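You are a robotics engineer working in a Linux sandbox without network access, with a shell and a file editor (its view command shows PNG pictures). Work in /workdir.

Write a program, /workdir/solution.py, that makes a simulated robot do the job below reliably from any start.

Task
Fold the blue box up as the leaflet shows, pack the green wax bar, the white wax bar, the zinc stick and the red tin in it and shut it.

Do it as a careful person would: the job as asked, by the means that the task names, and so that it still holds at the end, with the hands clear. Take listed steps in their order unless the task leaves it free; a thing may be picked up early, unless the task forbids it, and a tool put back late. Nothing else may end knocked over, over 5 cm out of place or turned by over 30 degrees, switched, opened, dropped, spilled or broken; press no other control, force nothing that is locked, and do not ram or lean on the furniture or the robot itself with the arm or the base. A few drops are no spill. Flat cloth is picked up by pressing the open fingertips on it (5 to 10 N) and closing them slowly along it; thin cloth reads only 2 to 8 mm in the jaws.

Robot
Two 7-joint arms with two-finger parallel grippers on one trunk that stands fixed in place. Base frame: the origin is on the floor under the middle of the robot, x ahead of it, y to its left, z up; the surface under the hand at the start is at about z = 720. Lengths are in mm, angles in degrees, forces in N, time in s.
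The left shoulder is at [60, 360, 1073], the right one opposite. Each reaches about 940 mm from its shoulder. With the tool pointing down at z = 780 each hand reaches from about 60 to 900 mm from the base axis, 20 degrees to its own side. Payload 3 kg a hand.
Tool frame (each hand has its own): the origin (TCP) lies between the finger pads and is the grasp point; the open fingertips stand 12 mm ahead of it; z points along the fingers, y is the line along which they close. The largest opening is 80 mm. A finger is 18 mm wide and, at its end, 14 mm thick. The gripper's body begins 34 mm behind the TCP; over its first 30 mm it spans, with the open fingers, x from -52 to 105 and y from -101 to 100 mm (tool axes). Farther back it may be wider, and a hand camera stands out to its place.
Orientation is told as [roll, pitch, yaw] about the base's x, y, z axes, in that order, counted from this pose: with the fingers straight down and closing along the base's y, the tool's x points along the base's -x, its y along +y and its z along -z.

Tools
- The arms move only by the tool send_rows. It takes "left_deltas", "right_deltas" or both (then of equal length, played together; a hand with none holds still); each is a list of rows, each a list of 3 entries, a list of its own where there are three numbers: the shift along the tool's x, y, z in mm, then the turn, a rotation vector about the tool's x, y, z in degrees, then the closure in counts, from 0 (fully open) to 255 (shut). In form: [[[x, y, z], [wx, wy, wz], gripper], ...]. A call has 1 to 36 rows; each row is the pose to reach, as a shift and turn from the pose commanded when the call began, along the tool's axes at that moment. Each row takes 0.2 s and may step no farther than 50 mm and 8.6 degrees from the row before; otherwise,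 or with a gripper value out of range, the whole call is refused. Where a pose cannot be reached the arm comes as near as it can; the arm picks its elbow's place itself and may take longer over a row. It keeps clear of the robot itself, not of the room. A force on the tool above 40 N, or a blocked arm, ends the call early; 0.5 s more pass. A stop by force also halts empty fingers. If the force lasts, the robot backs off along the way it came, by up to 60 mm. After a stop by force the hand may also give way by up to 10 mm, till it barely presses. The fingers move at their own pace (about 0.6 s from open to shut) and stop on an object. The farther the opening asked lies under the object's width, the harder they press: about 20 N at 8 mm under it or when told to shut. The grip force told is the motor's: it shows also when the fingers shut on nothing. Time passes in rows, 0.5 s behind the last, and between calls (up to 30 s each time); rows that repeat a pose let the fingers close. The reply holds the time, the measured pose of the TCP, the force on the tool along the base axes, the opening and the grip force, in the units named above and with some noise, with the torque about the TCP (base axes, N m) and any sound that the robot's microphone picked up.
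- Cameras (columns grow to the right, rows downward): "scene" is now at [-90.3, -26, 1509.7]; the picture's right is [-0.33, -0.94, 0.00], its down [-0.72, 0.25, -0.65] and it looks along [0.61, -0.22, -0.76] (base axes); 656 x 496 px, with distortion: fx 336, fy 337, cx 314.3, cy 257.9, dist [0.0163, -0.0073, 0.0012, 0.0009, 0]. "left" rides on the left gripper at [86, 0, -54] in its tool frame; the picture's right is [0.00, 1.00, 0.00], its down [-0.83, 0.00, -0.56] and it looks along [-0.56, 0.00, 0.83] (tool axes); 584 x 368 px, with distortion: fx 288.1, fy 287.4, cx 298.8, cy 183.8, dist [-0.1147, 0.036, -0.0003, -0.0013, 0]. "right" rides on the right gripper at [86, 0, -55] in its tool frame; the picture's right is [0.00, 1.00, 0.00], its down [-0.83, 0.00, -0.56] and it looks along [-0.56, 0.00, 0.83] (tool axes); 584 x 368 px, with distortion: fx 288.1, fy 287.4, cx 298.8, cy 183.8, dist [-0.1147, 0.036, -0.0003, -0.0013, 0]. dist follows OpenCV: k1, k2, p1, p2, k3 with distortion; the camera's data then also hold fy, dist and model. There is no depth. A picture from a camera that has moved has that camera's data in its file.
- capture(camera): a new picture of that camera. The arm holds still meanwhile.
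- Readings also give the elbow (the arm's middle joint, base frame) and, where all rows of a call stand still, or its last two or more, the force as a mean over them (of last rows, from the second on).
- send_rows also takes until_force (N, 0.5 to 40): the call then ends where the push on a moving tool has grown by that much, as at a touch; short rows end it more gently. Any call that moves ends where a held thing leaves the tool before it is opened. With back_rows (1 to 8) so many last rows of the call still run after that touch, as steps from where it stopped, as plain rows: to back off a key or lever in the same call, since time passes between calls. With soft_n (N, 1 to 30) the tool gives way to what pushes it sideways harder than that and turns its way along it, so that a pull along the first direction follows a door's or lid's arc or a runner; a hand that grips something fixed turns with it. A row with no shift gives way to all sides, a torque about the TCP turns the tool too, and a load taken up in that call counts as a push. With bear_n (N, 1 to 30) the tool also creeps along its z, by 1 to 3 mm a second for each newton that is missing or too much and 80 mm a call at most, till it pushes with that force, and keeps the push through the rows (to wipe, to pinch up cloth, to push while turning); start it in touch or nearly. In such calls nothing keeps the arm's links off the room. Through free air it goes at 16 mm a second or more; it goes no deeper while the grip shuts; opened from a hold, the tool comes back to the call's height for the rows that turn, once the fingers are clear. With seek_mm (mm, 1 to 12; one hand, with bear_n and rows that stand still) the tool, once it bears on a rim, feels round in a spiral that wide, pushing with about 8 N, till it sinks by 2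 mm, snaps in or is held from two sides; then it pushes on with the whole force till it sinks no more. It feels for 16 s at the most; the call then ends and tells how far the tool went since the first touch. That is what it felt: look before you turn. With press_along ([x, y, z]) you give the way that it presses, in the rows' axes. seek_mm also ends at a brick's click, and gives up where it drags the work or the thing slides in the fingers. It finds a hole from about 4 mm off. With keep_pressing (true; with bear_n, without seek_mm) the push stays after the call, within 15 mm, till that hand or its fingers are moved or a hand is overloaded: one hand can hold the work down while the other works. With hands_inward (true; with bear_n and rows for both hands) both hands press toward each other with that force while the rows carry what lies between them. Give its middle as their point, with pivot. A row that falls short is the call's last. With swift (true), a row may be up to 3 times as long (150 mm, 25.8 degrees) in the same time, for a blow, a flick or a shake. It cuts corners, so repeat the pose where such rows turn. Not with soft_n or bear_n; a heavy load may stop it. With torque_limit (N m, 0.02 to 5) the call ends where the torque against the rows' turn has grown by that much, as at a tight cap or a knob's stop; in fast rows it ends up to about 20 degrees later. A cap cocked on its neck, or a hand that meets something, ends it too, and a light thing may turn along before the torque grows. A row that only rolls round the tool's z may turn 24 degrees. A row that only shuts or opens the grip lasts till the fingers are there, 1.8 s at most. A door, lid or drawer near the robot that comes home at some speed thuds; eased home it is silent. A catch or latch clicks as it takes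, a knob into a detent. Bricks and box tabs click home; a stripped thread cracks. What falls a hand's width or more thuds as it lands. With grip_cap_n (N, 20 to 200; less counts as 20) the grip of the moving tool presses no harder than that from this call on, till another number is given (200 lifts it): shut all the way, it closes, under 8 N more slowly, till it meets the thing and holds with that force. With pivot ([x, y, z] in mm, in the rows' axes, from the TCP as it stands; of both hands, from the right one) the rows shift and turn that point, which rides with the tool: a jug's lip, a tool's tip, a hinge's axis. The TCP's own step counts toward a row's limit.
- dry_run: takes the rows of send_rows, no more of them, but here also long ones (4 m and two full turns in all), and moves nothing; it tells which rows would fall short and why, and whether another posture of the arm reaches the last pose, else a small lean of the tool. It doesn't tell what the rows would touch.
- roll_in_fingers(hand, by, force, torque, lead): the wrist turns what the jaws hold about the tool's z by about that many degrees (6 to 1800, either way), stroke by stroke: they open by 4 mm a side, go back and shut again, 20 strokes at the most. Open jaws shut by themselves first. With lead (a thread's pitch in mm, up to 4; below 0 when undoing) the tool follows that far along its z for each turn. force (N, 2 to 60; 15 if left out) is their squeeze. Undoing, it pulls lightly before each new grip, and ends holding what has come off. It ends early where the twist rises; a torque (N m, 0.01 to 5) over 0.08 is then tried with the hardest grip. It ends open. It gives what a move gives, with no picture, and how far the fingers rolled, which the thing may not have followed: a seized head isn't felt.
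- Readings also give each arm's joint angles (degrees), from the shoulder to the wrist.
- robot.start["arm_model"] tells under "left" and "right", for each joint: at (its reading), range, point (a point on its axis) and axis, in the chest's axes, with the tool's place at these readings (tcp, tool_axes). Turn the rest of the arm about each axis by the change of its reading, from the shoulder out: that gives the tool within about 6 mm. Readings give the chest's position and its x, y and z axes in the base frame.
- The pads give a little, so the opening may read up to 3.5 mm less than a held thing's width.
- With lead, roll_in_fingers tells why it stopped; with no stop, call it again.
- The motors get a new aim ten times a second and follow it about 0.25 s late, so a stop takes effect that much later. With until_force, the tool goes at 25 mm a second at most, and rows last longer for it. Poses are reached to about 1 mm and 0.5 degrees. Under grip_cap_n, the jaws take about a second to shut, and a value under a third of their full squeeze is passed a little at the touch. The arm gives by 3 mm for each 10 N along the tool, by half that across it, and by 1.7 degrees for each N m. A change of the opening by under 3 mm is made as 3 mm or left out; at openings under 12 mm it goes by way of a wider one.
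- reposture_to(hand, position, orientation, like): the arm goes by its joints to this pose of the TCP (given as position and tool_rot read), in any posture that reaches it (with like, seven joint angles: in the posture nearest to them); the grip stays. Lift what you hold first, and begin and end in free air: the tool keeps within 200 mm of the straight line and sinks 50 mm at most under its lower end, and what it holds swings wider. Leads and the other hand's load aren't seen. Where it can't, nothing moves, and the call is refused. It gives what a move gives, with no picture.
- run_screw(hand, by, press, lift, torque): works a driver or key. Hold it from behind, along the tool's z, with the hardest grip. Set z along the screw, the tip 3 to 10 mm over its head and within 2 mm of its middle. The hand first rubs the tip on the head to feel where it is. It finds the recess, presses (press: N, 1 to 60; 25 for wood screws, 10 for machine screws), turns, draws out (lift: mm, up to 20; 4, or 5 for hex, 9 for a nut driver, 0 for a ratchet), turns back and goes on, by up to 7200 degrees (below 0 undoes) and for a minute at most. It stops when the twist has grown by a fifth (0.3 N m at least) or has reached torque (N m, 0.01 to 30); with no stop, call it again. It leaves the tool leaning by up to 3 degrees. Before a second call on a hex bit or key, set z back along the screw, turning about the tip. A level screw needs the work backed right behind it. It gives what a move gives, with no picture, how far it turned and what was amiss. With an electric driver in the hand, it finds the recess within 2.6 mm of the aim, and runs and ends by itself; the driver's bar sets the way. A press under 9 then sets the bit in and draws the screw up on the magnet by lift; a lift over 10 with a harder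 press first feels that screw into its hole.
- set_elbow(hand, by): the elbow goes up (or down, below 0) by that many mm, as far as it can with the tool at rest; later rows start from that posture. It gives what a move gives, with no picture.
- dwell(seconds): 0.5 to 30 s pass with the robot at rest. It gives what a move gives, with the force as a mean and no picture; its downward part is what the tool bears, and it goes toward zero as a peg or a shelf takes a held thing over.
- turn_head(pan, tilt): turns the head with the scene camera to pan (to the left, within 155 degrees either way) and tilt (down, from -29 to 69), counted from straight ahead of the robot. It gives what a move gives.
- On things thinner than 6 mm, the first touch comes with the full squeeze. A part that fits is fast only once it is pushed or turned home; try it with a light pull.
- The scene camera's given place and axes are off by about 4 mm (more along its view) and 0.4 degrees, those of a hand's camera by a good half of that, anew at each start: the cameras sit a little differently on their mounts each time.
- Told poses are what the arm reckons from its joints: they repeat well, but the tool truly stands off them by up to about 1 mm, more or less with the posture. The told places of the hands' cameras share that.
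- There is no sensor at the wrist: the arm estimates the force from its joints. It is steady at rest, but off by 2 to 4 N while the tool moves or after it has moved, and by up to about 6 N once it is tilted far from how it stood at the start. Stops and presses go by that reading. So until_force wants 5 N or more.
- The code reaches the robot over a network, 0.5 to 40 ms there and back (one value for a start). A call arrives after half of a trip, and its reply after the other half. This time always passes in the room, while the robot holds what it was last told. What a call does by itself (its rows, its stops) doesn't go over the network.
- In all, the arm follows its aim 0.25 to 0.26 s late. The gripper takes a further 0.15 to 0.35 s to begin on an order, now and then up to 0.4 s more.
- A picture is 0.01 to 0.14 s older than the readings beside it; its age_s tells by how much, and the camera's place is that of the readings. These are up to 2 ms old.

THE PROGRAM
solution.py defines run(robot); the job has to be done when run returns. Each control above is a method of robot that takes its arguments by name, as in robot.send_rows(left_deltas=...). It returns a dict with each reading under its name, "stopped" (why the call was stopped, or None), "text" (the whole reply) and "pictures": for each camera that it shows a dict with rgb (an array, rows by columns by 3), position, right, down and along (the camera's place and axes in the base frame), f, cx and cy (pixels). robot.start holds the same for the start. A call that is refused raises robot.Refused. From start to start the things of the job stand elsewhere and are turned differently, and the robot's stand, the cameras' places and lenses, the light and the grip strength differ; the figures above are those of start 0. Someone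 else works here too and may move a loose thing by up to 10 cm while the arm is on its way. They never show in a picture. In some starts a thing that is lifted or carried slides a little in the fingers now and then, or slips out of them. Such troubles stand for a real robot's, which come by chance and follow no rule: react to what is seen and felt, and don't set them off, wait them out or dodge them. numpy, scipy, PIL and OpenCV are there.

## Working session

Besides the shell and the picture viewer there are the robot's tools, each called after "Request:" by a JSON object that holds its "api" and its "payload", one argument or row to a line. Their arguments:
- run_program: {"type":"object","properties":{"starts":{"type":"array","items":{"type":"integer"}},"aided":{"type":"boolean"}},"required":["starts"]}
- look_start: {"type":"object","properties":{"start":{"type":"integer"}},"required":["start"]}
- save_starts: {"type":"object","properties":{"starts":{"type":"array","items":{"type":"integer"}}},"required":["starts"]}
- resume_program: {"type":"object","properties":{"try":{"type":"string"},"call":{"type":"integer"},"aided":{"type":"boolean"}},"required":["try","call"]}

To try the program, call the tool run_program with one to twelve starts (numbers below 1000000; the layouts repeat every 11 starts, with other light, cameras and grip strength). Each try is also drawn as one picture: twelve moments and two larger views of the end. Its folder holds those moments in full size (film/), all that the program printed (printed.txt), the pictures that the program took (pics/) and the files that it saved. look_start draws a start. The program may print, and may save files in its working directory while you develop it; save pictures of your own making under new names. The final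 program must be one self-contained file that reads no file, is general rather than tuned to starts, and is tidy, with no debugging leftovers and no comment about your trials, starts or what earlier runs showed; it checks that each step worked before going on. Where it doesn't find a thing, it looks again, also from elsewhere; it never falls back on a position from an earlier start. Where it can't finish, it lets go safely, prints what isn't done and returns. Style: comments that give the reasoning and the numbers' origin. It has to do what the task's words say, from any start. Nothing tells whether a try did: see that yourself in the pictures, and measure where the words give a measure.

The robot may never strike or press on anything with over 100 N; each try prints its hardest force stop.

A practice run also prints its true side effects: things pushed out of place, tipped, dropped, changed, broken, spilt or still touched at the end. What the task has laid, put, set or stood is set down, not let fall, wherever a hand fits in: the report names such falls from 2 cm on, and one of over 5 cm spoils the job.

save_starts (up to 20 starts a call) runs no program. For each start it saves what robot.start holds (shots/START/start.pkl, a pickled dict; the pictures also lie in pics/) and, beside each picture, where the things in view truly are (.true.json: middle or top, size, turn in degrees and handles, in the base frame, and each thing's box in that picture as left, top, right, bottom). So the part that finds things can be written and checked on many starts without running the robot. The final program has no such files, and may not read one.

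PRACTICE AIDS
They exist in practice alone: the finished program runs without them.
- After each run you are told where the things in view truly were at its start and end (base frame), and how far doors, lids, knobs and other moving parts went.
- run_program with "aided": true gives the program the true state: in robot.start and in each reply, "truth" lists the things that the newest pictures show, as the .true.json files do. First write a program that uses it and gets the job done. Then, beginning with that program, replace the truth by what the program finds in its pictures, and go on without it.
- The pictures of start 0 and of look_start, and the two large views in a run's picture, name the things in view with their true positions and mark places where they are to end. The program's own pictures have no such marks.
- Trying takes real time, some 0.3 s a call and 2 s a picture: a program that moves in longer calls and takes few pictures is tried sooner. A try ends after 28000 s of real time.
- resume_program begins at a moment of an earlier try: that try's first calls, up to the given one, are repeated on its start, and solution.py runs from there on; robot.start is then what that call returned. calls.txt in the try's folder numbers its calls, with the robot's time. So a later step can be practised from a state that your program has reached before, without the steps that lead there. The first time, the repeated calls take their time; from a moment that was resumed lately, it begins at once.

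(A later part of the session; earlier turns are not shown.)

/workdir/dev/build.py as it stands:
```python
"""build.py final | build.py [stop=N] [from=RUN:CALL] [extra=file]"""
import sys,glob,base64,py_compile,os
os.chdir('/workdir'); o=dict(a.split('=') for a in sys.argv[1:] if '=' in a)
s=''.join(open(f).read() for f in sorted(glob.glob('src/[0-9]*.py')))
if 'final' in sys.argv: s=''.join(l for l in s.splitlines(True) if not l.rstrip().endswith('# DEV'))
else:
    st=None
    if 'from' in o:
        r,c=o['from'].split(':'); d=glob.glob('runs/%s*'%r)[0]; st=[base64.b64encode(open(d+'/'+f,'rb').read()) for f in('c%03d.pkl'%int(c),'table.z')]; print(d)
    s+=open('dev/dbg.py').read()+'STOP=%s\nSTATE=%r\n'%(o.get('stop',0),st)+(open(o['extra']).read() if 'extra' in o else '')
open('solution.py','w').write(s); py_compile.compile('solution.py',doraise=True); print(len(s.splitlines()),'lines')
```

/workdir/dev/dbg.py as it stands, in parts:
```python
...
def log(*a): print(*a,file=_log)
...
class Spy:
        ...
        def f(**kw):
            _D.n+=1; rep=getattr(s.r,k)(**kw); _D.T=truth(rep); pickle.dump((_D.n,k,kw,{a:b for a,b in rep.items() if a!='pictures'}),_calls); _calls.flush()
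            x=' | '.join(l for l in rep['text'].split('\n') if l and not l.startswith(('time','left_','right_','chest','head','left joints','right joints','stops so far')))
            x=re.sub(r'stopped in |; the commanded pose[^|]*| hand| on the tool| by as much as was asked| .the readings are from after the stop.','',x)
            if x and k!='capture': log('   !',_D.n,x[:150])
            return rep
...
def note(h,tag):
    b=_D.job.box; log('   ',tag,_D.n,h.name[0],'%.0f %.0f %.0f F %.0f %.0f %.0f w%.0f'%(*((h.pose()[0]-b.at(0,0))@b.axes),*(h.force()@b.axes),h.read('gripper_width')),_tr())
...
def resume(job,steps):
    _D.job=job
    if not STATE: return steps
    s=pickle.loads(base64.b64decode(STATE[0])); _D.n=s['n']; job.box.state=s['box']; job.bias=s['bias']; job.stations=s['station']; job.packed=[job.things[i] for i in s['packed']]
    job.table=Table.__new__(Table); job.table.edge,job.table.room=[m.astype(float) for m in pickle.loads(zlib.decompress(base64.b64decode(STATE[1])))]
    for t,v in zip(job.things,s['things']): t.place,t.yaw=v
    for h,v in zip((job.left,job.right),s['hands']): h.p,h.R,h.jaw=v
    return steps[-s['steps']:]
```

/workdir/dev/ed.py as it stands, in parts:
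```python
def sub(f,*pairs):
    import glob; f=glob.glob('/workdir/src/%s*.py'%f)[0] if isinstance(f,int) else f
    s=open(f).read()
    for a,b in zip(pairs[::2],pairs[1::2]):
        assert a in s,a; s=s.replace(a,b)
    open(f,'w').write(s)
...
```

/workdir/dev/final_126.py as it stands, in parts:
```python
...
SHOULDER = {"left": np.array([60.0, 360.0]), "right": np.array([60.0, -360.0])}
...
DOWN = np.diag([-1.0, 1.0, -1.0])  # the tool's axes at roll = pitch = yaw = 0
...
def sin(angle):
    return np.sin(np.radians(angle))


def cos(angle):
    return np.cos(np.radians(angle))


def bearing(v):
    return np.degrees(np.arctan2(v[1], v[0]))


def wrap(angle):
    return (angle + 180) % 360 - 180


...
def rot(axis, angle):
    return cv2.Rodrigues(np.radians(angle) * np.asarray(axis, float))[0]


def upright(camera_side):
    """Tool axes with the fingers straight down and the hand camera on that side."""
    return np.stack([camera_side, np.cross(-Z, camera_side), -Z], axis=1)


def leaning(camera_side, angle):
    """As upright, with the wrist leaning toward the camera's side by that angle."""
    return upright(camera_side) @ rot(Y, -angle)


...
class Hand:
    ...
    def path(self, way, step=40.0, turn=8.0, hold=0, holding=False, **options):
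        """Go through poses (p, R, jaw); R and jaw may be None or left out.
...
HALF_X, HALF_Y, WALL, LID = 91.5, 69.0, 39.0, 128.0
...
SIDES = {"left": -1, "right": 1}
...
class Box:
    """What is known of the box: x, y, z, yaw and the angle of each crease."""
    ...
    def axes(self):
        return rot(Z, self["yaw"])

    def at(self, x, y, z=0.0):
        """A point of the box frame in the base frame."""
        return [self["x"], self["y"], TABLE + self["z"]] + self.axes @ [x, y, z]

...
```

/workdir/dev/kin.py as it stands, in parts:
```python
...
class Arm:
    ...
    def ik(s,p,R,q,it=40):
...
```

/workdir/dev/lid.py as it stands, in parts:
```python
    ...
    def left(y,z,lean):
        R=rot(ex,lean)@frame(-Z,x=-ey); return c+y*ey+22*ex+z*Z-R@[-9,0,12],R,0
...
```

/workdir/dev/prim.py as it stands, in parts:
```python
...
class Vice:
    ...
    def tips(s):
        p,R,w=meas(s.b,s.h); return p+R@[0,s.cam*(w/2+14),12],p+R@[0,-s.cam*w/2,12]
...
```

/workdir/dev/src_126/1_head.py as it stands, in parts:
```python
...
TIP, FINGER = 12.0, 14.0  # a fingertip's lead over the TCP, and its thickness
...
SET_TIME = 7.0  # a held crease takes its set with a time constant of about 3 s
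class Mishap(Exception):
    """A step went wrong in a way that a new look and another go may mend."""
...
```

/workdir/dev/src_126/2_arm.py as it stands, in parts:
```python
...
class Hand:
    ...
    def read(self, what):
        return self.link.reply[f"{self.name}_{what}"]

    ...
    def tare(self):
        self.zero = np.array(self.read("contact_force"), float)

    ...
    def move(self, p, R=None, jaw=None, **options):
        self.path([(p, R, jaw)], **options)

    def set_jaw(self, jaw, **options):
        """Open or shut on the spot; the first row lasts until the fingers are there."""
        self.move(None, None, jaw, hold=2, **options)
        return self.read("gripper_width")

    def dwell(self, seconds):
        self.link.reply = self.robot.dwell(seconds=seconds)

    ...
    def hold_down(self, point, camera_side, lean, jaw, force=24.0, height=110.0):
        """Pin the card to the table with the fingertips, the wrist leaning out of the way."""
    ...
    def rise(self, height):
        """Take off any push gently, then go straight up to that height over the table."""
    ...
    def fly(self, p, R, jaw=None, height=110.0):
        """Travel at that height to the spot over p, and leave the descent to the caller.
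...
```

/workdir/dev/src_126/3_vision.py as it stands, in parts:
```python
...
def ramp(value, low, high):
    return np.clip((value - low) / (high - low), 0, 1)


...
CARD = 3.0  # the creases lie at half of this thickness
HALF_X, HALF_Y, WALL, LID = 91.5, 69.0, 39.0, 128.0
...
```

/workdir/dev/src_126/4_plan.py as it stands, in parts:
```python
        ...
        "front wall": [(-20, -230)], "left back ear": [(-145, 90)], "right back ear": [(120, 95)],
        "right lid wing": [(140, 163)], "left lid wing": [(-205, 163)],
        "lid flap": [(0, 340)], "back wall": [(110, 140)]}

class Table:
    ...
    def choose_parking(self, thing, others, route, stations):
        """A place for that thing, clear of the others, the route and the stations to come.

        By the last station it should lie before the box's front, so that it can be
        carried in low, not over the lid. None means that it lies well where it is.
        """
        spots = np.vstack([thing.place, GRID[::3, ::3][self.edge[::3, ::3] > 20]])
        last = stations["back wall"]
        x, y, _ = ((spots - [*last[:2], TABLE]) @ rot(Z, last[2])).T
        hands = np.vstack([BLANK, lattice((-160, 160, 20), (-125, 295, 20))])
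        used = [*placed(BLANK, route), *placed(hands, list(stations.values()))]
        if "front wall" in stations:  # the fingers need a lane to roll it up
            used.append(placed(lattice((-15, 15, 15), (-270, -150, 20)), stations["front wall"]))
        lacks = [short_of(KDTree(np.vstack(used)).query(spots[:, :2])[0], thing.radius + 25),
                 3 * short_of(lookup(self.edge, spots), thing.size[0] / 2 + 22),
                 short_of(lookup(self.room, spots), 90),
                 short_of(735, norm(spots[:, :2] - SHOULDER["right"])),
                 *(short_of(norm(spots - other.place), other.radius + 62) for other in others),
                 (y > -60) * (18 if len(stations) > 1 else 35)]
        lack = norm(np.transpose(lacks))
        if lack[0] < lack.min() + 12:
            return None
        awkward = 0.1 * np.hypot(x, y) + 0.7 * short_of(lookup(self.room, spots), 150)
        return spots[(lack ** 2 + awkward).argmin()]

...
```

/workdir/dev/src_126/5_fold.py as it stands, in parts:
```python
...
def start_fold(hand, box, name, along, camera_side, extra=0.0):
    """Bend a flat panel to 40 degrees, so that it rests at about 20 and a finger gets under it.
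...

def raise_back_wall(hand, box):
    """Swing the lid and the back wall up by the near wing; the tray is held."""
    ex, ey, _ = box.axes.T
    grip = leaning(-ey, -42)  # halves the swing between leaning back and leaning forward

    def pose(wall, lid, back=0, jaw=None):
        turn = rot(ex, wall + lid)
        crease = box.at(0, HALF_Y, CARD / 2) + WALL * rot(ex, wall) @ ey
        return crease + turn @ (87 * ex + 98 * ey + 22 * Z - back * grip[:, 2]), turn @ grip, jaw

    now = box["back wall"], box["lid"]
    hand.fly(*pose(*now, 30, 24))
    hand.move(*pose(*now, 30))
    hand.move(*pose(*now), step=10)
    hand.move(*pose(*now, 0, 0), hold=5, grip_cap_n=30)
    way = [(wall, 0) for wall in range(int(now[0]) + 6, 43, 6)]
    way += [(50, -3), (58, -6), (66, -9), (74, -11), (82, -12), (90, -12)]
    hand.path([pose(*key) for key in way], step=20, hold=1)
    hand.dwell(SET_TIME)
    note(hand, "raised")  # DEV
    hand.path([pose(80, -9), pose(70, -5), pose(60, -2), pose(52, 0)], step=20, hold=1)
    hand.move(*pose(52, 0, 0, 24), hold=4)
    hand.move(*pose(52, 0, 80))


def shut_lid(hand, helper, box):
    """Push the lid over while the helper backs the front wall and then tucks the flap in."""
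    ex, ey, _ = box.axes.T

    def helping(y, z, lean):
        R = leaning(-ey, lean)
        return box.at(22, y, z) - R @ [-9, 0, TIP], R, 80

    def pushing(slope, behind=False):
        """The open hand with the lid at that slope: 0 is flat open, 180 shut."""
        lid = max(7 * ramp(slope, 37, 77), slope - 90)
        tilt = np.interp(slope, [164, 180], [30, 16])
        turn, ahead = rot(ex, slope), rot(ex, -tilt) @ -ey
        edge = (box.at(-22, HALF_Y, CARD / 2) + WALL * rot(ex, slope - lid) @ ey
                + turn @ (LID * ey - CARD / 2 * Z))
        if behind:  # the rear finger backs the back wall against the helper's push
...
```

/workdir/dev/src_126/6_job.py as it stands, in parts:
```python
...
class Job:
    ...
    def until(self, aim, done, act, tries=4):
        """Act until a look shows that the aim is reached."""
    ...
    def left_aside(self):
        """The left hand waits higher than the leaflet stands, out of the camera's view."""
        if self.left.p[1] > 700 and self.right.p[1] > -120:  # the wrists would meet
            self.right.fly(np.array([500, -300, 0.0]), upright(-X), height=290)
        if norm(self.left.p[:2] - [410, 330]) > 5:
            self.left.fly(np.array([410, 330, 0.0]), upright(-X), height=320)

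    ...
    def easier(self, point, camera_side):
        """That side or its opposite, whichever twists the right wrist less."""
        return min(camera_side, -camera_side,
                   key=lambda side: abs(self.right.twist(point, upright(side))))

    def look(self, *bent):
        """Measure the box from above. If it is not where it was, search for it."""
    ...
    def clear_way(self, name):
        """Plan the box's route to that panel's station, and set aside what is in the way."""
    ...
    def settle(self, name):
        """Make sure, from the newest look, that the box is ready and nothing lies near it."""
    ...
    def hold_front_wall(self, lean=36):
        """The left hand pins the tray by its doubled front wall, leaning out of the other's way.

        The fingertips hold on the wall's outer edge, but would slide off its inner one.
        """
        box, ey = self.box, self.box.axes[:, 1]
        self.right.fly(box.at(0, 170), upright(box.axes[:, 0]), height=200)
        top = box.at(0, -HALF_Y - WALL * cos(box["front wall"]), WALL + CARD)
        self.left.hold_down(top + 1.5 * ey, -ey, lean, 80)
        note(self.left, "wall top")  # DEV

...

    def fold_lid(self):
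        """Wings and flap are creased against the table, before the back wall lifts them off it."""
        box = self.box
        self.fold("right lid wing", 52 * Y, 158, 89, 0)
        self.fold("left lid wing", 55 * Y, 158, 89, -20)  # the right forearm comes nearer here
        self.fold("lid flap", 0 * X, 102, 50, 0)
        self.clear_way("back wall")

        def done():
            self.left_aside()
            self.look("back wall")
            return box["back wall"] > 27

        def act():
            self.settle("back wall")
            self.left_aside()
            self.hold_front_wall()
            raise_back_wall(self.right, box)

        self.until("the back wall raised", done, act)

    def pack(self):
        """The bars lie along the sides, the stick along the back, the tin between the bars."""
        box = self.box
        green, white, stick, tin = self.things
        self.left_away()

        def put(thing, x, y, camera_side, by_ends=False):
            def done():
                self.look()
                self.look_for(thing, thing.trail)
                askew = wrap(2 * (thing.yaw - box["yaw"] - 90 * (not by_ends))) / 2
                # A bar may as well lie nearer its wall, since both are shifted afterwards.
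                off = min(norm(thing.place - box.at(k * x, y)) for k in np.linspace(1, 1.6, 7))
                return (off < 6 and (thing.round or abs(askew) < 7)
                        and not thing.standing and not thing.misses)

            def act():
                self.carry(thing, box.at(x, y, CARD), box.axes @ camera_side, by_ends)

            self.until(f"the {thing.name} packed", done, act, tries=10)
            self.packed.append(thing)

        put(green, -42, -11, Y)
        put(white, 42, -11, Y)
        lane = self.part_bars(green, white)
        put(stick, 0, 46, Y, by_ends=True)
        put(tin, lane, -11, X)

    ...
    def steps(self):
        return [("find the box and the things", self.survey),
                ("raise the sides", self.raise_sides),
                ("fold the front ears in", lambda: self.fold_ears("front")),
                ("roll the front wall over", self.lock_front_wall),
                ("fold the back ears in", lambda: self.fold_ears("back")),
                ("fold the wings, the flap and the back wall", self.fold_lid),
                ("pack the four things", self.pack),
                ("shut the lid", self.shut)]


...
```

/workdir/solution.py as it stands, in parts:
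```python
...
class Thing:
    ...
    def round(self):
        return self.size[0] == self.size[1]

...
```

View /tmp/004_left.png

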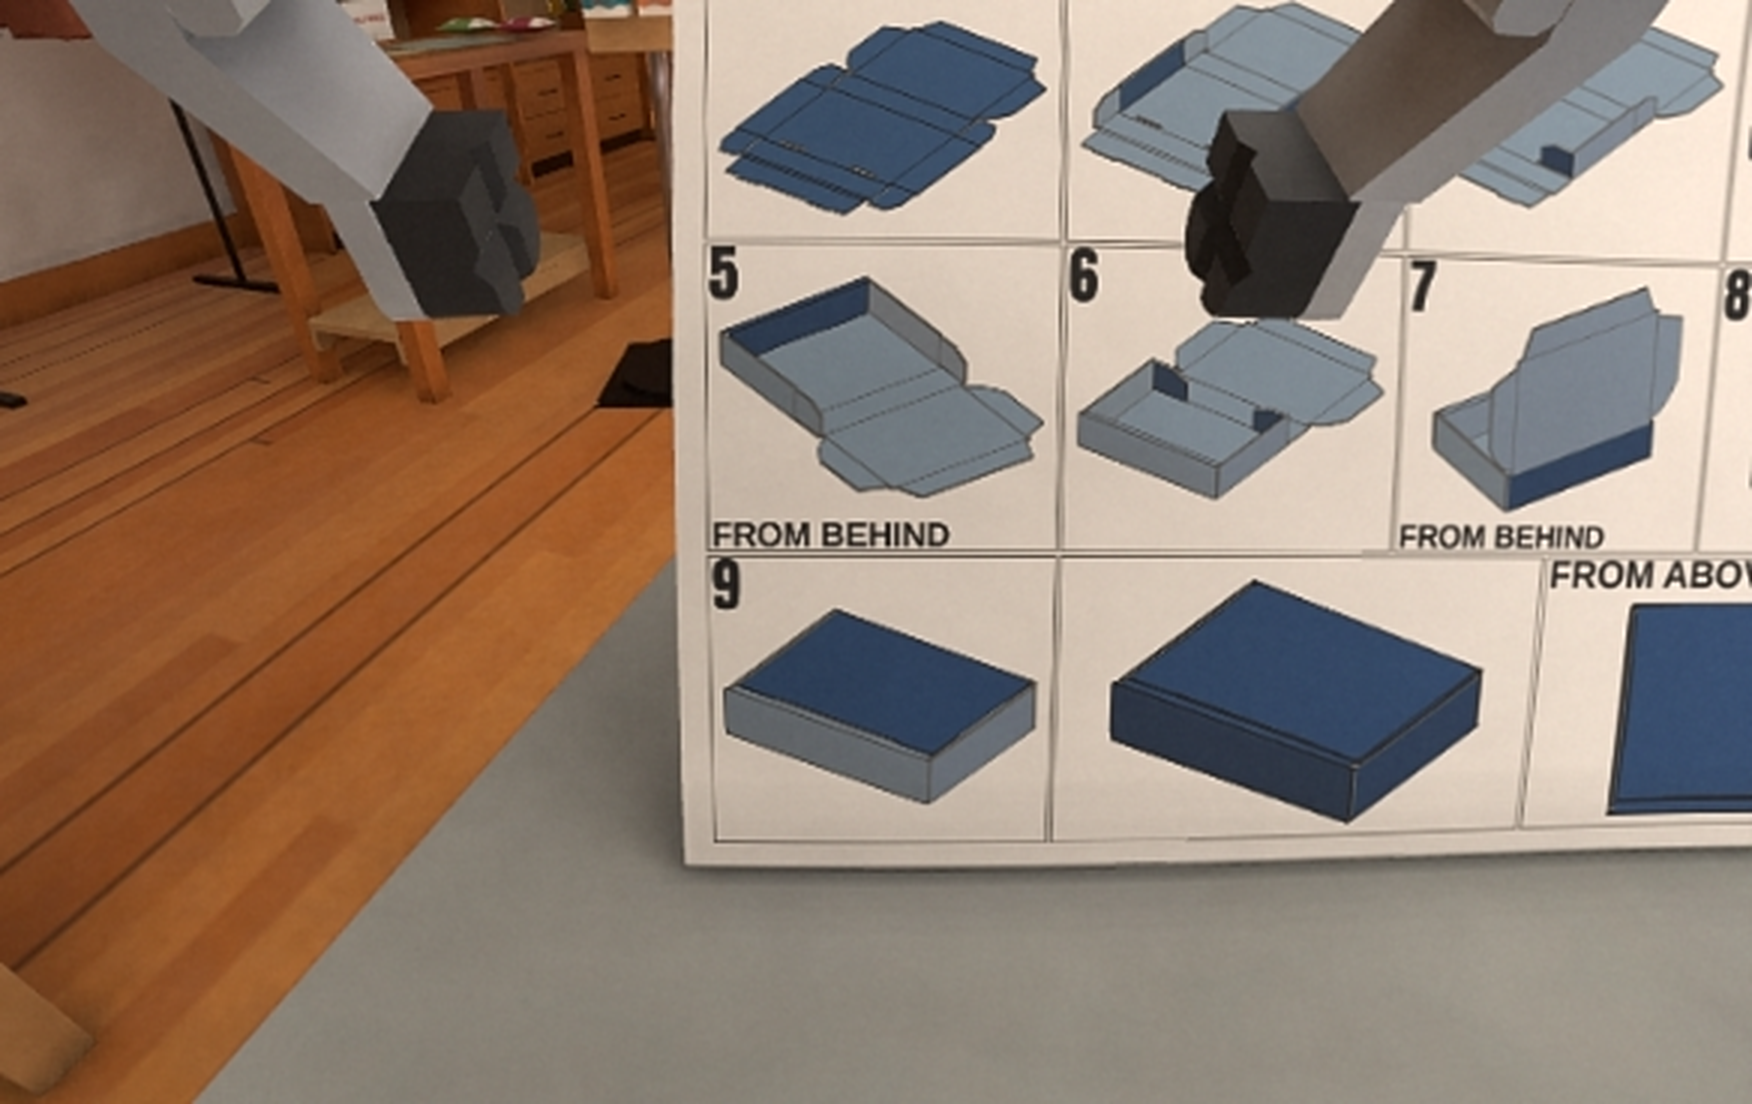

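```bash
cd /workdir; cat > dev/t_air.py <<'E'
import sys; sys.path.insert(0,'dev'); sys.path.insert(0,'.')
import numpy as np
from kin import Arm
from final_126 import *
np.set_printoptions(precision=0,suppress=True,linewidth=200)
arm=Arm('right'); print(arm.lo,arm.hi)
def frames(box,wall,lid):
    ex,ey,_=box.axes.T
    return box.at(0,HALF_Y,1.5)+WALL*rot(ex,wall)@ey, rot(ex,wall+lid)@ey, rot(ex,wall+lid)@Z
def seqs(box,tau):
    ex,ey,_=box.axes.T; S={}
    o,u,n=frames(box,46,10)
    R0=rot(ex,56-90)@upright(ex)
    for side,k in SIDES.items():
        P=[]
        for th in range(0,71,10):
            T=rot(-k*u,th); R=T@rot(-k*n,25)@R0
            P.append((o+87*k*ex+T@(22*k*ex+95*u)-12*R[:,2],R))
        S[side+'1']=P; P=[]
        for th in (20,40,60,80,100,120,140,158):
            dn=31*sin(th)-1.5*cos(th)+1.5; xb=87+31*cos(th)+1.5*sin(th); dx=(xb-53.6)/cos(tau)
            jaw=np.sqrt(dn*dn+dx*dx-36); psi=np.degrees(np.arctan2(dx,dn)-np.arctan2(6,jaw))
            T=rot(-k*n,tau)@rot(k*u,psi); R=T@R0
            P.append((o+xb*k*ex+(dn-1.5)*n+100*u+T@(-jaw/2*n+3*k*ex+12*u),R))
        S[side+'2']=P
    P=[]
    for th in range(18,103,12):
        o,u,n=frames(box,np.interp(th,[18,102],[46,32]),6); T=rot(ex,th); R=T@np.stack([ex,np.cross(-u,ex),-u],1)
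        P.append((o+128*u+T@(22*u),R))
    S['flap']=P
    S['wall']=[(box.at(0,y,z),leaning(ey,l)) for y,z,l in((280,16,10),(265,50,25),(230,100,35),(180,140,40),(120,150,40),(95,110,40),(85,55,40))]
    return S
for st in ((500,-246,195),(566,-189,188),(547,-202,182),(540,-208,197)):
    box=Box(); box.state.update(x=st[0],y=st[1],yaw=st[2]); print(st)
    for name,P in seqs(box,float(sys.argv[1])).items():
        p,R=P[0]; sw=bearing(p[:2]-SHOULDER['right']); Q=R@DOWN
        tw=wrap(bearing([Q[0,0]+Q[1,1],Q[1,0]-Q[0,1]])-sw-45)
        q=np.array([sw-35,25,35,120,-21,35,-45-tw]); out=[]
        for p,R in P:
            q,e,a=arm.ik(p,R,q,80); out.append((q.copy(),e,a))
        Qs=np.array([o[0] for o in out]); m=np.minimum(Qs-arm.lo,arm.hi-Qs).min(0)
        print('  %-7s err %.0f %.0f'%(name,max(o[1] for o in out),max(o[2] for o in out)),'margin',m,'first',Qs[0],'last',Qs[-1])
E
python3 dev/t_air.py 38
```

```text
[-164.  -99. -164.    6. -164.  -33. -209.] [164.  99. 164. 174. 164. 179. 119.]
(500, -246, 195)
  left1   err 0 0 margin [119.  46. 117.  60. 140.  86. 136.] first [-32.  53.  33.  82.  -5.  86. -22.] last [-45.  38.  47. 114. -24.  53. -73.]
  left2   err 0 0 margin [125.  40. 118.  65. 146.  74.  65.] first [-27.  57.  30.  71.  -8. 105.  54.] last [-39.  59.  46.  82. -18. 100. -13.]
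  right1  err 0 0 margin [ 57.  65.  68.  11. 114.  44. 111.] first [-107.   34.   77.  160.   25.   18.  -63.] last [-99.  -7.  96. 158.  50.  25.   8.]
  right2  err 0 0 margin [ 50.  51.  84.  12. 112.  36.  70.] first [-114.   48.   78.  162.   17.    7. -139.] last [-101.   46.   78.  156.   52.    5.  -89.]
  flap    err 0 0 margin [105.  78. 118.  34.  80.  61.  60.] first [-59.  20.  46. 133.   5.  43. -32.] last [-13.  21.  17. 136. -84.  55.  59.]
  wall    err 0 0 margin [ 92.  55. 104.  40. 142.  62.  84.] first [ -49.   41.   28.  122.  -22.   29. -111.] last [ -60.   44.   49.  133.    4.   37. -122.]
(566, -189, 188)
  left1   err 0 0 margin [127.  38. 119.  63. 139.  89. 133.] first [-27.  61.  34.  69.  -3.  88. -14.] last [-37.  45.  45. 102. -25.  56. -63.]
  left2   err 0 0 margin [132.  32. 118.  47. 149.  70.  56.] first [-21.  67.  31.  53.  -5. 109.  63.] last [-32.  67.  46.  68. -15. 102.  -6.]
  right1  err 0 0 margin [ 71.  55.  87.  13. 125.  28.  75.] first [-93.  44.  72. 161.  10.  -0. -38.] last [-44.   8.  46. 154.  23.  14.  44.]
  right2  err 0 0 margin [ 68.  37.  89.  12. 130.  13.  97.] first [ -96.   52.   71.  162.   -1.  -14. -112.] last [-87.  62.  75. 156.  34. -20. -67.]
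  flap    err 0 0 margin [113.  72. 119.  43.  94.  67.  63.] first [-51.  25.  45. 128.   3.  39. -18.] last [ -1.  27.  13. 124. -70.  62.  56.]
  wall    err 0 0 margin [ 97.  48. 103.  46. 142.  61.  95.] first [-43.  43.  28. 119. -22.  28. -99.] last [ -53.   51.   50.  126.    2.   31. -110.]
(547, -202, 182)
  left1   err 0 0 margin [121.  45. 117.  63. 140.  85. 132.] first [-35.  54.  36.  85.  -1.  79. -13.] last [-43.  40.  47. 111. -24.  52. -59.]
  left2   err 0 0 margin [121.  38. 115.  68. 150.  80.  54.] first [-31.  57.  33.  74.  -2.  99.  65.] last [-43.  61.  49.  84. -14.  93.  -2.]
  right1  err 0 0 margin [ 65.  55.  78.   5. 121.  21.  76.] first [-99.  44.  73. 168.   6.  -8. -33.] last [-68.   4.  72. 160.  32.  12.  43.]
  right2  err 0 0 margin [ 65.  34.  89.   5. 137.   4. 103.] first [ -99.   50.   68.  169.   -7.  -22. -106.] last [-92.  65.  75. 163.  27. -29. -61.]
  flap    err 0 0 margin [106.  74. 114.  36.  96.  64.  58.] first [-58.  20.  50. 136.   8.  35. -18.] last [ -8.  25.  19. 129. -68.  65.  61.]
  wall    err 0 0 margin [ 87.  50.  98.  38. 142.  55.  96.] first [-48.  39.  28. 129. -22.  22. -96.] last [ -59.   49.   52.  134.    3.   24. -109.]
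(540, -208, 197)
  left1   err 0 0 margin [128.  38. 119.  60. 139.  86. 138.] first [-23.  61.  32.  66.  -5.  93. -20.] last [-36.  44.  45. 103. -25.  58. -71.]
  left2   err 0 0 margin [136.  30. 120.  40. 146.  64.  64.] first [-16.  69.  29.  46.  -8. 115.  55.] last [-28.  66.  44.  65. -18. 107. -13.]
  right1  err 0 0 margin [ 70.  61.  88.  17. 125.  42.  87.] first [-94.  38.  72. 155.  20.  15. -55.] last [-51.   8.  49. 153.  21.  18.  32.]
  right2  err 0 0 margin [ 63.  48.  88.  17. 116.  32.  78.] first [-101.   51.   75.  157.   12.    3. -131.] last [-89.  50.  75. 151.  48.   0. -83.]
  flap    err 0 0 margin [114.  73. 121.  43.  85.  65.  64.] first [-50.  26.  43. 125.   1.  44. -26.] last [ -2.  25.  11. 128. -79.  55.  55.]
  wall    err 0 0 margin [102.  50. 107.  48. 142.  65.  87.] first [ -42.   45.   28.  114.  -22.   32. -109.] last [ -52.   49.   48.  124.    2.   39. -118.]
```

```bash
cd /workdir; for d in runs/118_* runs/124_start262; do echo $d; grep -E "^station|##### fold the wings|##### pack" $d/log.txt; done; grep -A14 "== the back wall raised" runs/118_start206/log.txt | head -30; ls runs | grep -E "^(126|127|128|129|13[0-3])"
```

```text
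runs/118_start206
station [[540.0, -200.0, 194.0]] bias [-1.1  0.3 -1.3] head error [-0.3  6.3  0. ]
##### fold the wings, the flap and the back wall call 472 t884
##### pack the four things call 662 t1259
runs/118_start242
station [[545.0, -210.0, 191.0]] bias [ 0.3 -0.7 -0.2] head error [-3.3  4.4  0. ]
##### fold the wings, the flap and the back wall call 365 t713
##### pack the four things call 650 t1272
runs/118_start246
station [[475.0, -210.0, 176.0], [500.0, -130.0, 176.0], [540.0, -190.0, 185.0]] bias [ 1.6  0.4 -3.9] head error [-14.7   5.7   0. ]
##### fold the wings, the flap and the back wall call 348 t663
##### pack the four things call 561 t1076
runs/118_start250
station [[540.0, -200.0, 194.0]] bias [ 1.9  1.8 -8.3] head error [ -7.  -12.3   0. ]
##### fold the wings, the flap and the back wall call 361 t700
##### pack the four things call 532 t1032
runs/124_start262
== the back wall raised t1208
    wall top 646 l -0 -69 57 F 0 -2 23 w79 
    raised 653 r 88 68 141 F 2 2 -0 w3  L2
look 662 a0.97 B37 Wr90 fl62 |  B38 L-0
##### pack the four things call 662 t1259
look 665 a0.97 | 
green 667 0.65 (1 -243)
green 669 0.64 (-1 -244) ERR [-0.1  2.4 -0.2]
== the green wax bar packed t1268
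carry green wax bar  [75. 48. 24.] 0 48.0 22 [ 575.9 -185.2  723. ]
grip 47.0 19.0
set green wax bar short 0.0 47.0
look 683 a0.97 | 
green 685 0.63 (-43 -11)
look 687 a0.97 | grep: runs/124_start262/log.txt: No such file or directory
```

```bash
cd /workdir; cat dev/ed.py; cat > /tmp/e1.py <<'E'
exec(open('dev/ed.py').read())
span(5,'def raise_back_wall(hand, box):','def shut_lid(hand, helper, box):','''def raise_back_wall(hand, box):
    """Lift the lid by the flap's started edge, then push the back wall upright; the tray is held.

    Poses are told by the fingertips' leading edge in the box frame, and the hand's lean.
    """
    def pose(y, z, lean=40):
        R = leaning(box.axes[:, 1], lean)
        return box.at(0, y, z) - R @ [-9, 0, TIP], R, 50

    hand.fly(*pose(274, 4.5, 10))
    hand.move(*pose(274, 4.5, 10), hold=1)
    hand.tare()
    hand.path([pose(257, 5.5, 13), pose(248, 27, 20), pose(230, 55, 28)], step=4, hold=1)
    note(hand, "lifted")  # DEV
    # The gripper's body clears the lid only once that is upright. Until then the push is high
    # and bends the lid's crease too, so this part is too quick for it to take much of a set.
    hand.path([pose(206, 83, 36), pose(173, 118), pose(129, 135), pose(95, 127), pose(82, 92),
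               pose(76, 52)], step=25)
    hand.move(*pose(65, 52), step=4, hold=1)
    hand.dwell(SET_TIME)
    note(hand, "raised")  # DEV
    hand.path([pose(110, 55), pose(240, 120)], step=15)


def on_lid(box, point, turn, ahead=0.0):
    """The pose of a hand that reaches over the raised lid's end, with that point between its tips.

    Point and turn are told in the lid's frame: x as the box's, y from the lid's crease to the
    flap, z out of its inner face. The back wall is taken to stand that much ahead of its rest.
    """
    wall = box.axes @ rot(X, box["back wall"] + ahead)
    lid = wall @ rot(X, box["lid"])
    R = lid @ turn @ np.stack([X, Z, -Y], axis=1)
    return box.at(0, HALF_Y, CARD / 2) + WALL * wall[:, 1] + lid @ point - TIP * R[:, 2], R


def pinch_and_turn(hand, pose, start, final):
    """Take a panel by its faces and turn it about its crease; pose gives the grip at each angle."""
    p, R = pose(start)
    hand.fly(p - 45 * R[:, 2], R, 40, height=250)
    hand.move(p - 45 * R[:, 2])
    hand.tare()
    hand.move(p, step=8, hold=1)
    hand.move(None, None, 0, hold=6, grip_cap_n=45)
    note(hand, "pinched")  # DEV
    if hand.read("gripper_width") < 1:
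        raise Mishap("the jaws missed the card")
    hand.path([pose(angle) for angle in np.linspace(start, final, 10)], step=10, turn=5, hold=1)
    hand.dwell(SET_TIME)
    note(hand, "turned")  # DEV
    hand.path([pose(angle) for angle in np.linspace(final, 0.6 * final, 5)], step=15)
    hand.set_jaw(30)
    hand.move(hand.p - 50 * hand.R[:, 2], step=15)
    note(hand, "left")  # DEV


def fold_flap(hand, box):
    """Bend the flap; the lid sinks meanwhile, which keeps the wrist off the holding hand."""
    def pose(angle):
        turn = rot(X, angle)
        return on_lid(box, LID * Y + turn @ (11 * Y), turn, -15 * ramp(angle, 60, 102))

    pinch_and_turn(hand, pose, box["lid flap"], 102)


def start_wing(hand, box, side):
    """Bend a flat wing far enough for a pad to get behind its edge."""
    k = SIDES[side]

    def pose(angle):
        turn = rot(-k * Y, angle)
        return on_lid(box, 87 * k * X + turn @ [22 * k, 96, 0], turn @ rot(-k * Z, 25))

    pinch_and_turn(hand, pose, 0, 72)


def squeeze_wing(hand, box, side):
    """Fold a started wing against the lid like a nutcracker, so that the lid need not be held.

    One pad's corner backs the lid while the other pad follows the wing's edge.
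    """
    k = SIDES[side]

    def pose(angle, gap=0, ahead=5):
        edge = np.array([87 + 31 * cos(angle) + CARD / 2 * sin(angle) + gap, 99,
                         31 * sin(angle) - CARD / 2 * cos(angle)])
        tilt = np.interp(angle, [50, 130], [12, 38])  # outward, to get round the flap's corner
        backing = np.interp(angle, [20, 80], [66, 54])
        span = np.array([edge[2] + CARD / 2, (edge[0] - backing) / cos(tilt)])
        jaw = np.sqrt(span @ span - 6 ** 2)  # the edge lies 6 mm within its pad's corner
        turn = rot(-k * Z, tilt) @ rot(k * Y, bearing(span) - bearing([jaw, 6]))
        return *on_lid(box, edge * [k, 1, 1] + turn @ [3 * k, 0, -jaw / 2], turn, ahead), jaw

    p, R, jaw = pose(20, 9, -7)
    hand.fly(p - 60 * R[:, 2], R, jaw, height=250)
    hand.move(p - 60 * R[:, 2])
    hand.tare()
    hand.path([(p,), pose(20, 9)], step=8, hold=1)
    note(hand, "straddled")  # DEV
    for angle in (25, 45, 62, 78, 93, 107, 120, 133, 146, 159):
        hand.move(*pose(angle), step=5, turn=4, hold=2)
        note(hand, "sq%d" % angle)  # DEV
    hand.dwell(SET_TIME)
    note(hand, "squeezed")  # DEV
    for angle in (140, 115, 90, 65):
        hand.move(*pose(angle), step=5, turn=6, hold=2)
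    hand.move(*pose(65, 0, -4), step=8)
    hand.move(hand.p - 70 * hand.R[:, 2], step=15)
    note(hand, "left")  # DEV


''')
sub(4,'''        "right lid wing": [(140, 163)], "left lid wing": [(-205, 163)],
        "lid flap": [(0, 340)], "back wall": [(110, 140)]}''','''        "back wall": [(0, 340)], "lid flap": [(0, 200)],
        "right lid wing": [(140, 163)], "left lid wing": [(-205, 163)], "lid": [(110, 140)]}''',
'last = stations["back wall"]','last = stations["lid"]',
'(18 if len(stations) > 1 else 35)','(18 if "right back ear" in stations else 35)')
span(6,'    def fold_lid(self):','    def pack(self):','''    def hold_floor(self, y):
        """The left hand pins the floor at that y, while the right one waits over the lid."""
        box, ey = self.box, self.box.axes[:, 1]
        self.left_aside()
        self.right.fly(box.at(0, 220), upright(box.axes[:, 0]), height=250)
        self.left.hold_down(box.at(0, y, CARD), -ey, 15 if y < -50 else 5, 80, 29)

    def raise_lid(self):
        box, started = self.box, False

        def done():
            self.left_aside()
            self.look("back wall", "lid flap")
            return box["back wall"] > 33

        def act():
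            nonlocal started
            self.settle("back wall")
            if started or box["back wall"] > 8:
                started = False
                self.hold_floor(-20)
                raise_back_wall(self.right, box)
            else:  # no finger gets under card that lies flat
                side = self.easier(box.at(0, 236), box.axes[:, 0])
                started = start_fold(self.right, box, "lid flap", 0 * X, side)

        self.clear_way("back wall")
        self.until("the back wall raised", done, act, tries=10)

    def fold_lid(self):
        box = self.box

        def bend(name, enough, act):
            def done():
                self.right.rise(250)
                self.left_aside()
                self.look("back wall", name)
                return box[name] >= enough

            def settle_and_act():
                self.settle(name)
                self.left_aside()
                act()

            self.until(f"the {name} folded in", done, settle_and_act, tries=7)

        def flap():
            self.hold_front_wall()
            fold_flap(self.right, box)

        def wing(side):
            self.hold_floor(-20)
            (start_wing if box[f"{side} lid wing"] < 22 else squeeze_wing)(self.right, box, side)

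        bend("lid flap", 48, flap)
        bend("right lid wing", 88, lambda: wing("right"))
        bend("left lid wing", 88, lambda: wing("left"))
        self.clear_way("lid")
        self.settle("lid")

''')
sub(6,'''            self.settle("back wall")
            self.left_aside()
            shut_lid(''','''            self.settle("lid")
            self.left_aside()
            shut_lid(''',
'''                ("fold the wings, the flap and the back wall", self.fold_lid),''','''                ("raise the back wall", self.raise_lid),
                ("fold the flap and the wings", self.fold_lid),''',
'self.right.fly(box.at(0, 170), upright(box.axes[:, 0]), height=200)','self.right.fly(box.at(0, 170), upright(box.axes[:, 0]), height=230)')
E
python3 /tmp/e1.py; sed -i 's/    return steps\[-s\[.steps.\]:\]/    return steps[-s["steps"]-SHIFT:]/' dev/dbg.py; sed -i "s/'STOP=%s\\\\nSTATE=%r\\\\n'%(o.get('stop',0),st)/'SHIFT=%s\\\\nSTOP=%s\\\\nSTATE=%r\\\\n'%(o.get('shift',0),o.get('stop',0),st)/" dev/build.py; tail -3 dev/dbg.py; grep -n SHIFT dev/build.py; ls runs/118_start250/c3*; python3 dev/build.py stop=2 from=118_start250:361 shift=1; sed -n '359,364p' runs/118_start250/calls.txt | cut -c1-150
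```

```text
def sub(f,*pairs):
    import glob; f=glob.glob('/workdir/src/%s*.py'%f)[0] if isinstance(f,int) else f
    s=open(f).read()
    for a,b in zip(pairs[::2],pairs[1::2]):
        assert a in s,a; s=s.replace(a,b)
    open(f,'w').write(s)
def span(f,a,b,new):
    import glob; f=glob.glob('/workdir/src/%s*.py'%f)[0] if isinstance(f,int) else f
    s=open(f).read(); i=s.index(a); j=s.index(b,i) if b else len(s); open(f,'w').write(s[:i]+new+s[j:])
    for t,v in zip(job.things,s['things']): t.place,t.yaw=v
    for h,v in zip((job.left,job.right),s['hands']): h.p,h.R,h.jaw=v
    return steps[-s["steps"]-SHIFT:]
10:    s+=open('dev/dbg.py').read()+'SHIFT=%s\nSTOP=%s\nSTATE=%r\n'%(o.get('shift',0),o.get('stop',0),st)+(open(o['extra']).read() if 'extra' in o else '')
runs/118_start250/c313.pkl
runs/118_start250/c326.pkl
runs/118_start250/c328.pkl
runs/118_start250/c361.pkl
runs/118_start250/c363.pkl
runs/118_start250/c382.pkl
runs/118_start250
1999 lines
359 697.4 s send_rows
360 699.9 s reposture_to
361 699.9 s capture
362 701.8 s reposture_to
363 701.8 s capture
364 704.1 s send_rows
```

Request:
{"api": "resume_program", "payload": {
  "try": "118_start250",
  "call": 361,
  "aided": true
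}}

```text
start 250: the program crashed; ended at 700 s after 0 calls; force stops 0; side effects: none; picture: runs/135_start250/film.png
truly, at the start (base frame, mm): blue box middle [637.0, -303.0, 721.0], turned -91.0 degrees; green wax bar middle [463.0, -51.0, 732.0], turned 23.0 degrees; blue box inside top [639.0, -303.0, 723.0], turned -91.0 degrees; white wax bar middle [595.0, -18.0, 732.0], turned -58.0 degrees; zinc stick middle [639.0, -587.0, 733.0], turned 74.0 degrees; red tin middle [644.0, -488.0, 731.0], turned 134.0 degrees; blue box left front ear middle [550.0, -191.0, 721.0], turned to 0.0 degrees (shut 90.0, open 0.0); blue box left side middle [640.0, -192.0, 721.0], turned to 0.0 degrees (shut 90.0, open 0.0); blue box right front ear middle [545.0, -412.0, 721.0], turned to 0.0 degrees (shut 90.0, open 0.0); leaflet middle [820.0, 121.0, 853.0], turned -78.0 degrees; blue box left back ear middle [728.0, -194.0, 721.0], turned to 0.0 degrees (shut 90.0, open 0.0); blue box inner wall middle [503.0, -301.0, 721.0], turned to 0.0 degrees (shut 90.0, open 0.0); blue box wall top middle [526.0, -301.0, 721.0], turned to -0.0 degrees (shut 90.0, open 0.0); blue box front wall middle [548.0, -301.0, 721.0], turned to -0.0 degrees (shut 90.0, open 0.0); blue box right side middle [635.0, -414.0, 721.0], turned to 0.0 degrees (shut 90.0, open 0.0); blue box left lid wing middle [814.0, -206.0, 721.0], turned to 0.0 degrees (shut 90.0, open 0.0)
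truly, at the end (base frame, mm): blue box middle [542.0, -209.0, 722.0], turned -165.0 degrees; green wax bar middle [402.0, 11.0, 732.0], turned 32.0 degrees; blue box inside top [543.0, -211.0, 723.0], turned -165.0 degrees; white wax bar middle [572.0, 47.0, 732.0], turned -52.0 degrees; zinc stick middle [502.0, 127.0, 733.0], turned 173.0 degrees; red tin middle [402.0, 119.0, 731.0], turned -159.0 degrees; blue box left back ear middle [625.0, -253.0, 741.0], turned to 94.0 degrees (shut 90.0, open 0.0); blue box left side middle [630.0, -186.0, 741.0], turned to 90.7 degrees (shut 90.0, open 0.0); blue box wall top middle [525.0, -146.0, 761.0], turned to 88.0 degrees (shut 90.0, open 0.0); blue box right back ear middle [492.0, -290.0, 741.0], turned to 92.0 degrees (shut 90.0, open 0.0); blue box back wall middle [565.0, -295.0, 722.0], turned to -0.2 degrees (shut 90.0, open 0.0); blue box inner wall middle [526.0, -149.0, 742.0], turned to 90.9 degrees (shut 90.0, open 0.0); blue box left front ear middle [590.0, -128.0, 741.0], turned to 89.5 degrees (shut 90.0, open 0.0); blue box front wall middle [524.0, -142.0, 741.0], turned to 89.2 degrees (shut 90.0, open 0.0); blue box right side middle [453.0, -233.0, 741.0], turned to 88.9 degrees (shut 90.0, open 0.0); blue box lid middle [587.0, -376.0, 722.0], turned to 0.2 degrees (shut 90.0, open 0.0)
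truly, parts that move: blue box left front ear turns from 90 (shut) to 0 (open) degrees: 0 at the start, -53.7 to 155.2 on the way, 89.5 at the end; blue box left side turns from 90 (shut) to 0 (open) degrees: 0 at the start, 0 to 155.2 on the way, 90.7 at the end; blue box right front ear turns from 90 (shut) to 0 (open) degrees: 0 at the start, -21.6 to 145 on the way, 89.5 at the end; blue box left back ear turns from 90 (shut) to 0 (open) degrees: 0 at the start, -54.2 to 159 on the way, 94 at the end; blue box inner wall turns from 90 (shut) to 0 (open) degrees: 0 at the start, -0.5 to 109.2 on the way, 90.9 at the end; blue box wall top turns from 90 (shut) to 0 (open) degrees: -0 at the start, -0 to 98.7 on the way, 88 at the end; blue box front wall turns from 90 (shut) to 0 (open) degrees: -0 at the start, -0.1 to 91.7 on the way, 89.2 at the end; blue box right side turns from 90 (shut) to 0 (open) degrees: 0 at the start, 0 to 145.5 on the way, 88.9 at the end
Traceback (most recent call last):
  File "solution.py", line 1918, in run
    steps[0][1]()
    ~~~~~~~~~~~^^
  File "solution.py", line 1782, in raise_lid
    self.clear_way("back wall")
    ~~~~~~~~~~~~~~^^^^^^^^^^^^^
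  File "solution.py", line 1571, in clear_way
    if parking() is not None:
       ~~~~~~~^^
  File "solution.py", line 1564, in parking
    return self.table.choose_parking(thing, others, route, coming)
           ~~~~~~~~~~~~~~~~~~~~~~~~~^^^^^^^^^^^^^^^^^^^^^^^^^^^^^^
  File "solution.py", line 750, in choose_parking
    last = stations["lid"]
           ~~~~~~~~^^^^^^^
KeyError: 'lid'
```

```bash
cd /workdir; sed -i "s/job.stations=s\['station'\];/job.stations={n:s['station'].get(n,s['station']['back wall']) for n in WORK};/" dev/dbg.py; python3 dev/build.py stop=2 from=118_start250:361 shift=1
cat > dev/t_dry.py <<'E'
"""Run the new moves against a fake hand, to catch slips in the code."""
import sys,os; os.chdir('/tmp'); sys.path.insert(0,'/workdir')
import solution as S, numpy as np
S.note=lambda *a:None
class H:
    name='right'; jaw=80
    def __init__(s): s.p=np.zeros(3); s.R=np.eye(3); s.log=[]
    def path(s,way,**k):
        for g in way:
            p,R,j=(o if n is None else n for n,o in zip((*g,None,None),(s.p,s.R,s.jaw))); s.p,s.R,s.jaw=p,R,j
            assert abs(np.linalg.det(R)-1)<1e-6; s.log.append((p,R,j))
    def move(s,p,R=None,jaw=None,**k): s.path([(p,R,jaw)])
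    def fly(s,p,R,jaw=None,height=0): s.p,s.R,s.jaw=p,R,jaw
    def set_jaw(s,j,**k): s.jaw=j; return 3
    def read(s,w): return 3
    def pose(s): return s.p,s.R
    def force(s): return np.zeros(3)
    def __getattr__(s,k): return lambda *a,**k:None
b=S.Box(); b.state.update({'back wall':45,'lid':10,'lid flap':20})
for f,a in((S.raise_back_wall,()),(S.fold_flap,()),(S.start_wing,('right',)),(S.squeeze_wing,('right',)),(S.squeeze_wing,('left',))):
    h=H(); f(h,b,*a); print(f.__name__,a)
    if len(sys.argv)>1:
      for p,R,j in h.log[::2]: print('  ',np.round(p+12*R[:,2]-[0,0,720]),np.round(-100*R[:,2]),np.round(100*R[:,1]),round(j))
E
python3 dev/t_dry.py v
```

```text
runs/118_start250
1999 lines
raise_back_wall ()
   [  0. 283.   3.] [-0. 17. 98.] [100.   0.   0.] 50
   [  0. 256.  24.] [-0. 34. 94.] [100.   0.   0.] 50
   [  0. 213.  78.] [-0. 59. 81.] [100.   0.   0.] 50
   [  0. 136. 129.] [-0. 64. 77.] [100.   0.   0.] 50
   [ 0. 89. 86.] [-0. 64. 77.] [100.   0.   0.] 50
   [ 0. 72. 46.] [-0. 64. 77.] [100.   0.   0.] 50
   [  0. 247. 114.] [-0. 64. 77.] [100.   0.   0.] 50
fold_flap ()
   [  0. 184. 188.] [-0. 26. 97.] [  0. -97.  26.] 40
   [  0. 173. 145.] [-0. 26. 97.] [  0. -97.  26.] 0
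   [  0. 171. 145.] [-0. 10. 99.] [  0. -99.  10.] 0
   [  0. 168. 145.] [ -0. -21.  98.] [  0. -98. -21.] 0
   [  0. 169. 140.] [ -0. -48.  88.] [  0. -88. -48.] 0
   [  0. 181. 126.] [ -0. -65.  76.] [  0. -76. -65.] 0
   [  0. 192. 110.] [ -0. -79.  62.] [  0. -62. -79.] 0
   [  0. 186. 119.] [ -0. -71.  70.] [  0. -70. -71.] 0
   [  0. 173. 136.] [ -0. -53.  84.] [  0. -84. -53.] 0
   [  0. 144. 188.] [ -0. -43.  90.] [  0. -90. -43.] 30
start_wing ('right',)
   [128. 175. 141.] [42. 52. 74.] [  0. -82.  57.] 40
   [109. 152. 108.] [42. 52. 74.] [  0. -82.  57.] 0
   [109. 149. 109.] [42. 47. 78.] [-14. -81.  57.] 0
   [107. 144. 113.] [39. 38. 84.] [-41. -75.  52.] 0
   [104. 140. 116.] [32. 30. 90.] [-64. -63.  44.] 0
   [ 99. 137. 118.] [24. 23. 94.] [-83. -46.  32.] 0
   [ 94. 135. 120.] [13. 19. 97.] [-95. -25.  18.] 0
   [ 96. 135. 119.] [18. 21. 96.] [-90. -35.  24.] 0
   [101. 138. 117.] [27. 25. 93.] [-77. -52.  37.] 0
   [118. 153. 162.] [31. 28. 91.] [-68. -60.  42.] 30
squeeze_wing ('right',)
   [110. 211. 146.] [21. 65. 73.] [ 94. -33.   3.] 62
   [ 97. 148. 121.] [21. 49. 85.] [ 94. -33.  -4.] 62
   [ 88. 142. 123.] [21. 49. 85.] [ 84. -53.  10.] 55
   [ 78. 138. 128.] [36. 47. 81.] [ 69. -72.  11.] 53
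   [ 71. 137. 127.] [51. 43. 75.] [ 49. -85.  16.] 43
   [ 65. 137. 123.] [62. 39. 68.] [ 29. -92.  27.] 29
   [ 61. 138. 118.] [62. 39. 68.] [ -1. -86.  51.] 14
   [ 69. 137. 126.] [55. 42. 73.] [ 43. -88.  18.] 39
   [ 83. 139. 126.] [29. 48. 83.] [ 75. -65.  11.] 54
   [103. 200. 166.] [29. 60. 74.] [ 75. -62.  21.] 54
squeeze_wing ('left',)
   [-110.  211.  146.] [-21.  65.  73.] [-94. -33.   3.] 62
   [-97. 148. 121.] [-21.  49.  85.] [-94. -33.  -4.] 62
   [-88. 142. 123.] [-21.  49.  85.] [-84. -53.  10.] 55
   [-78. 138. 128.] [-36.  47.  81.] [-69. -72.  11.] 53
   [-71. 137. 127.] [-51.  43.  75.] [-49. -85.  16.] 43
   [-65. 137. 123.] [-62.  39.  68.] [-29. -92.  27.] 29
   [-61. 138. 118.] [-62.  39.  68.] [  1. -86.  51.] 14
   [-69. 137. 126.] [-55.  42.  73.] [-43. -88.  18.] 39
   [-83. 139. 126.] [-29.  48.  83.] [-75. -65.  11.] 54
   [-103.  200.  166.] [-29.  60.  74.] [-75. -62.  21.] 54
```

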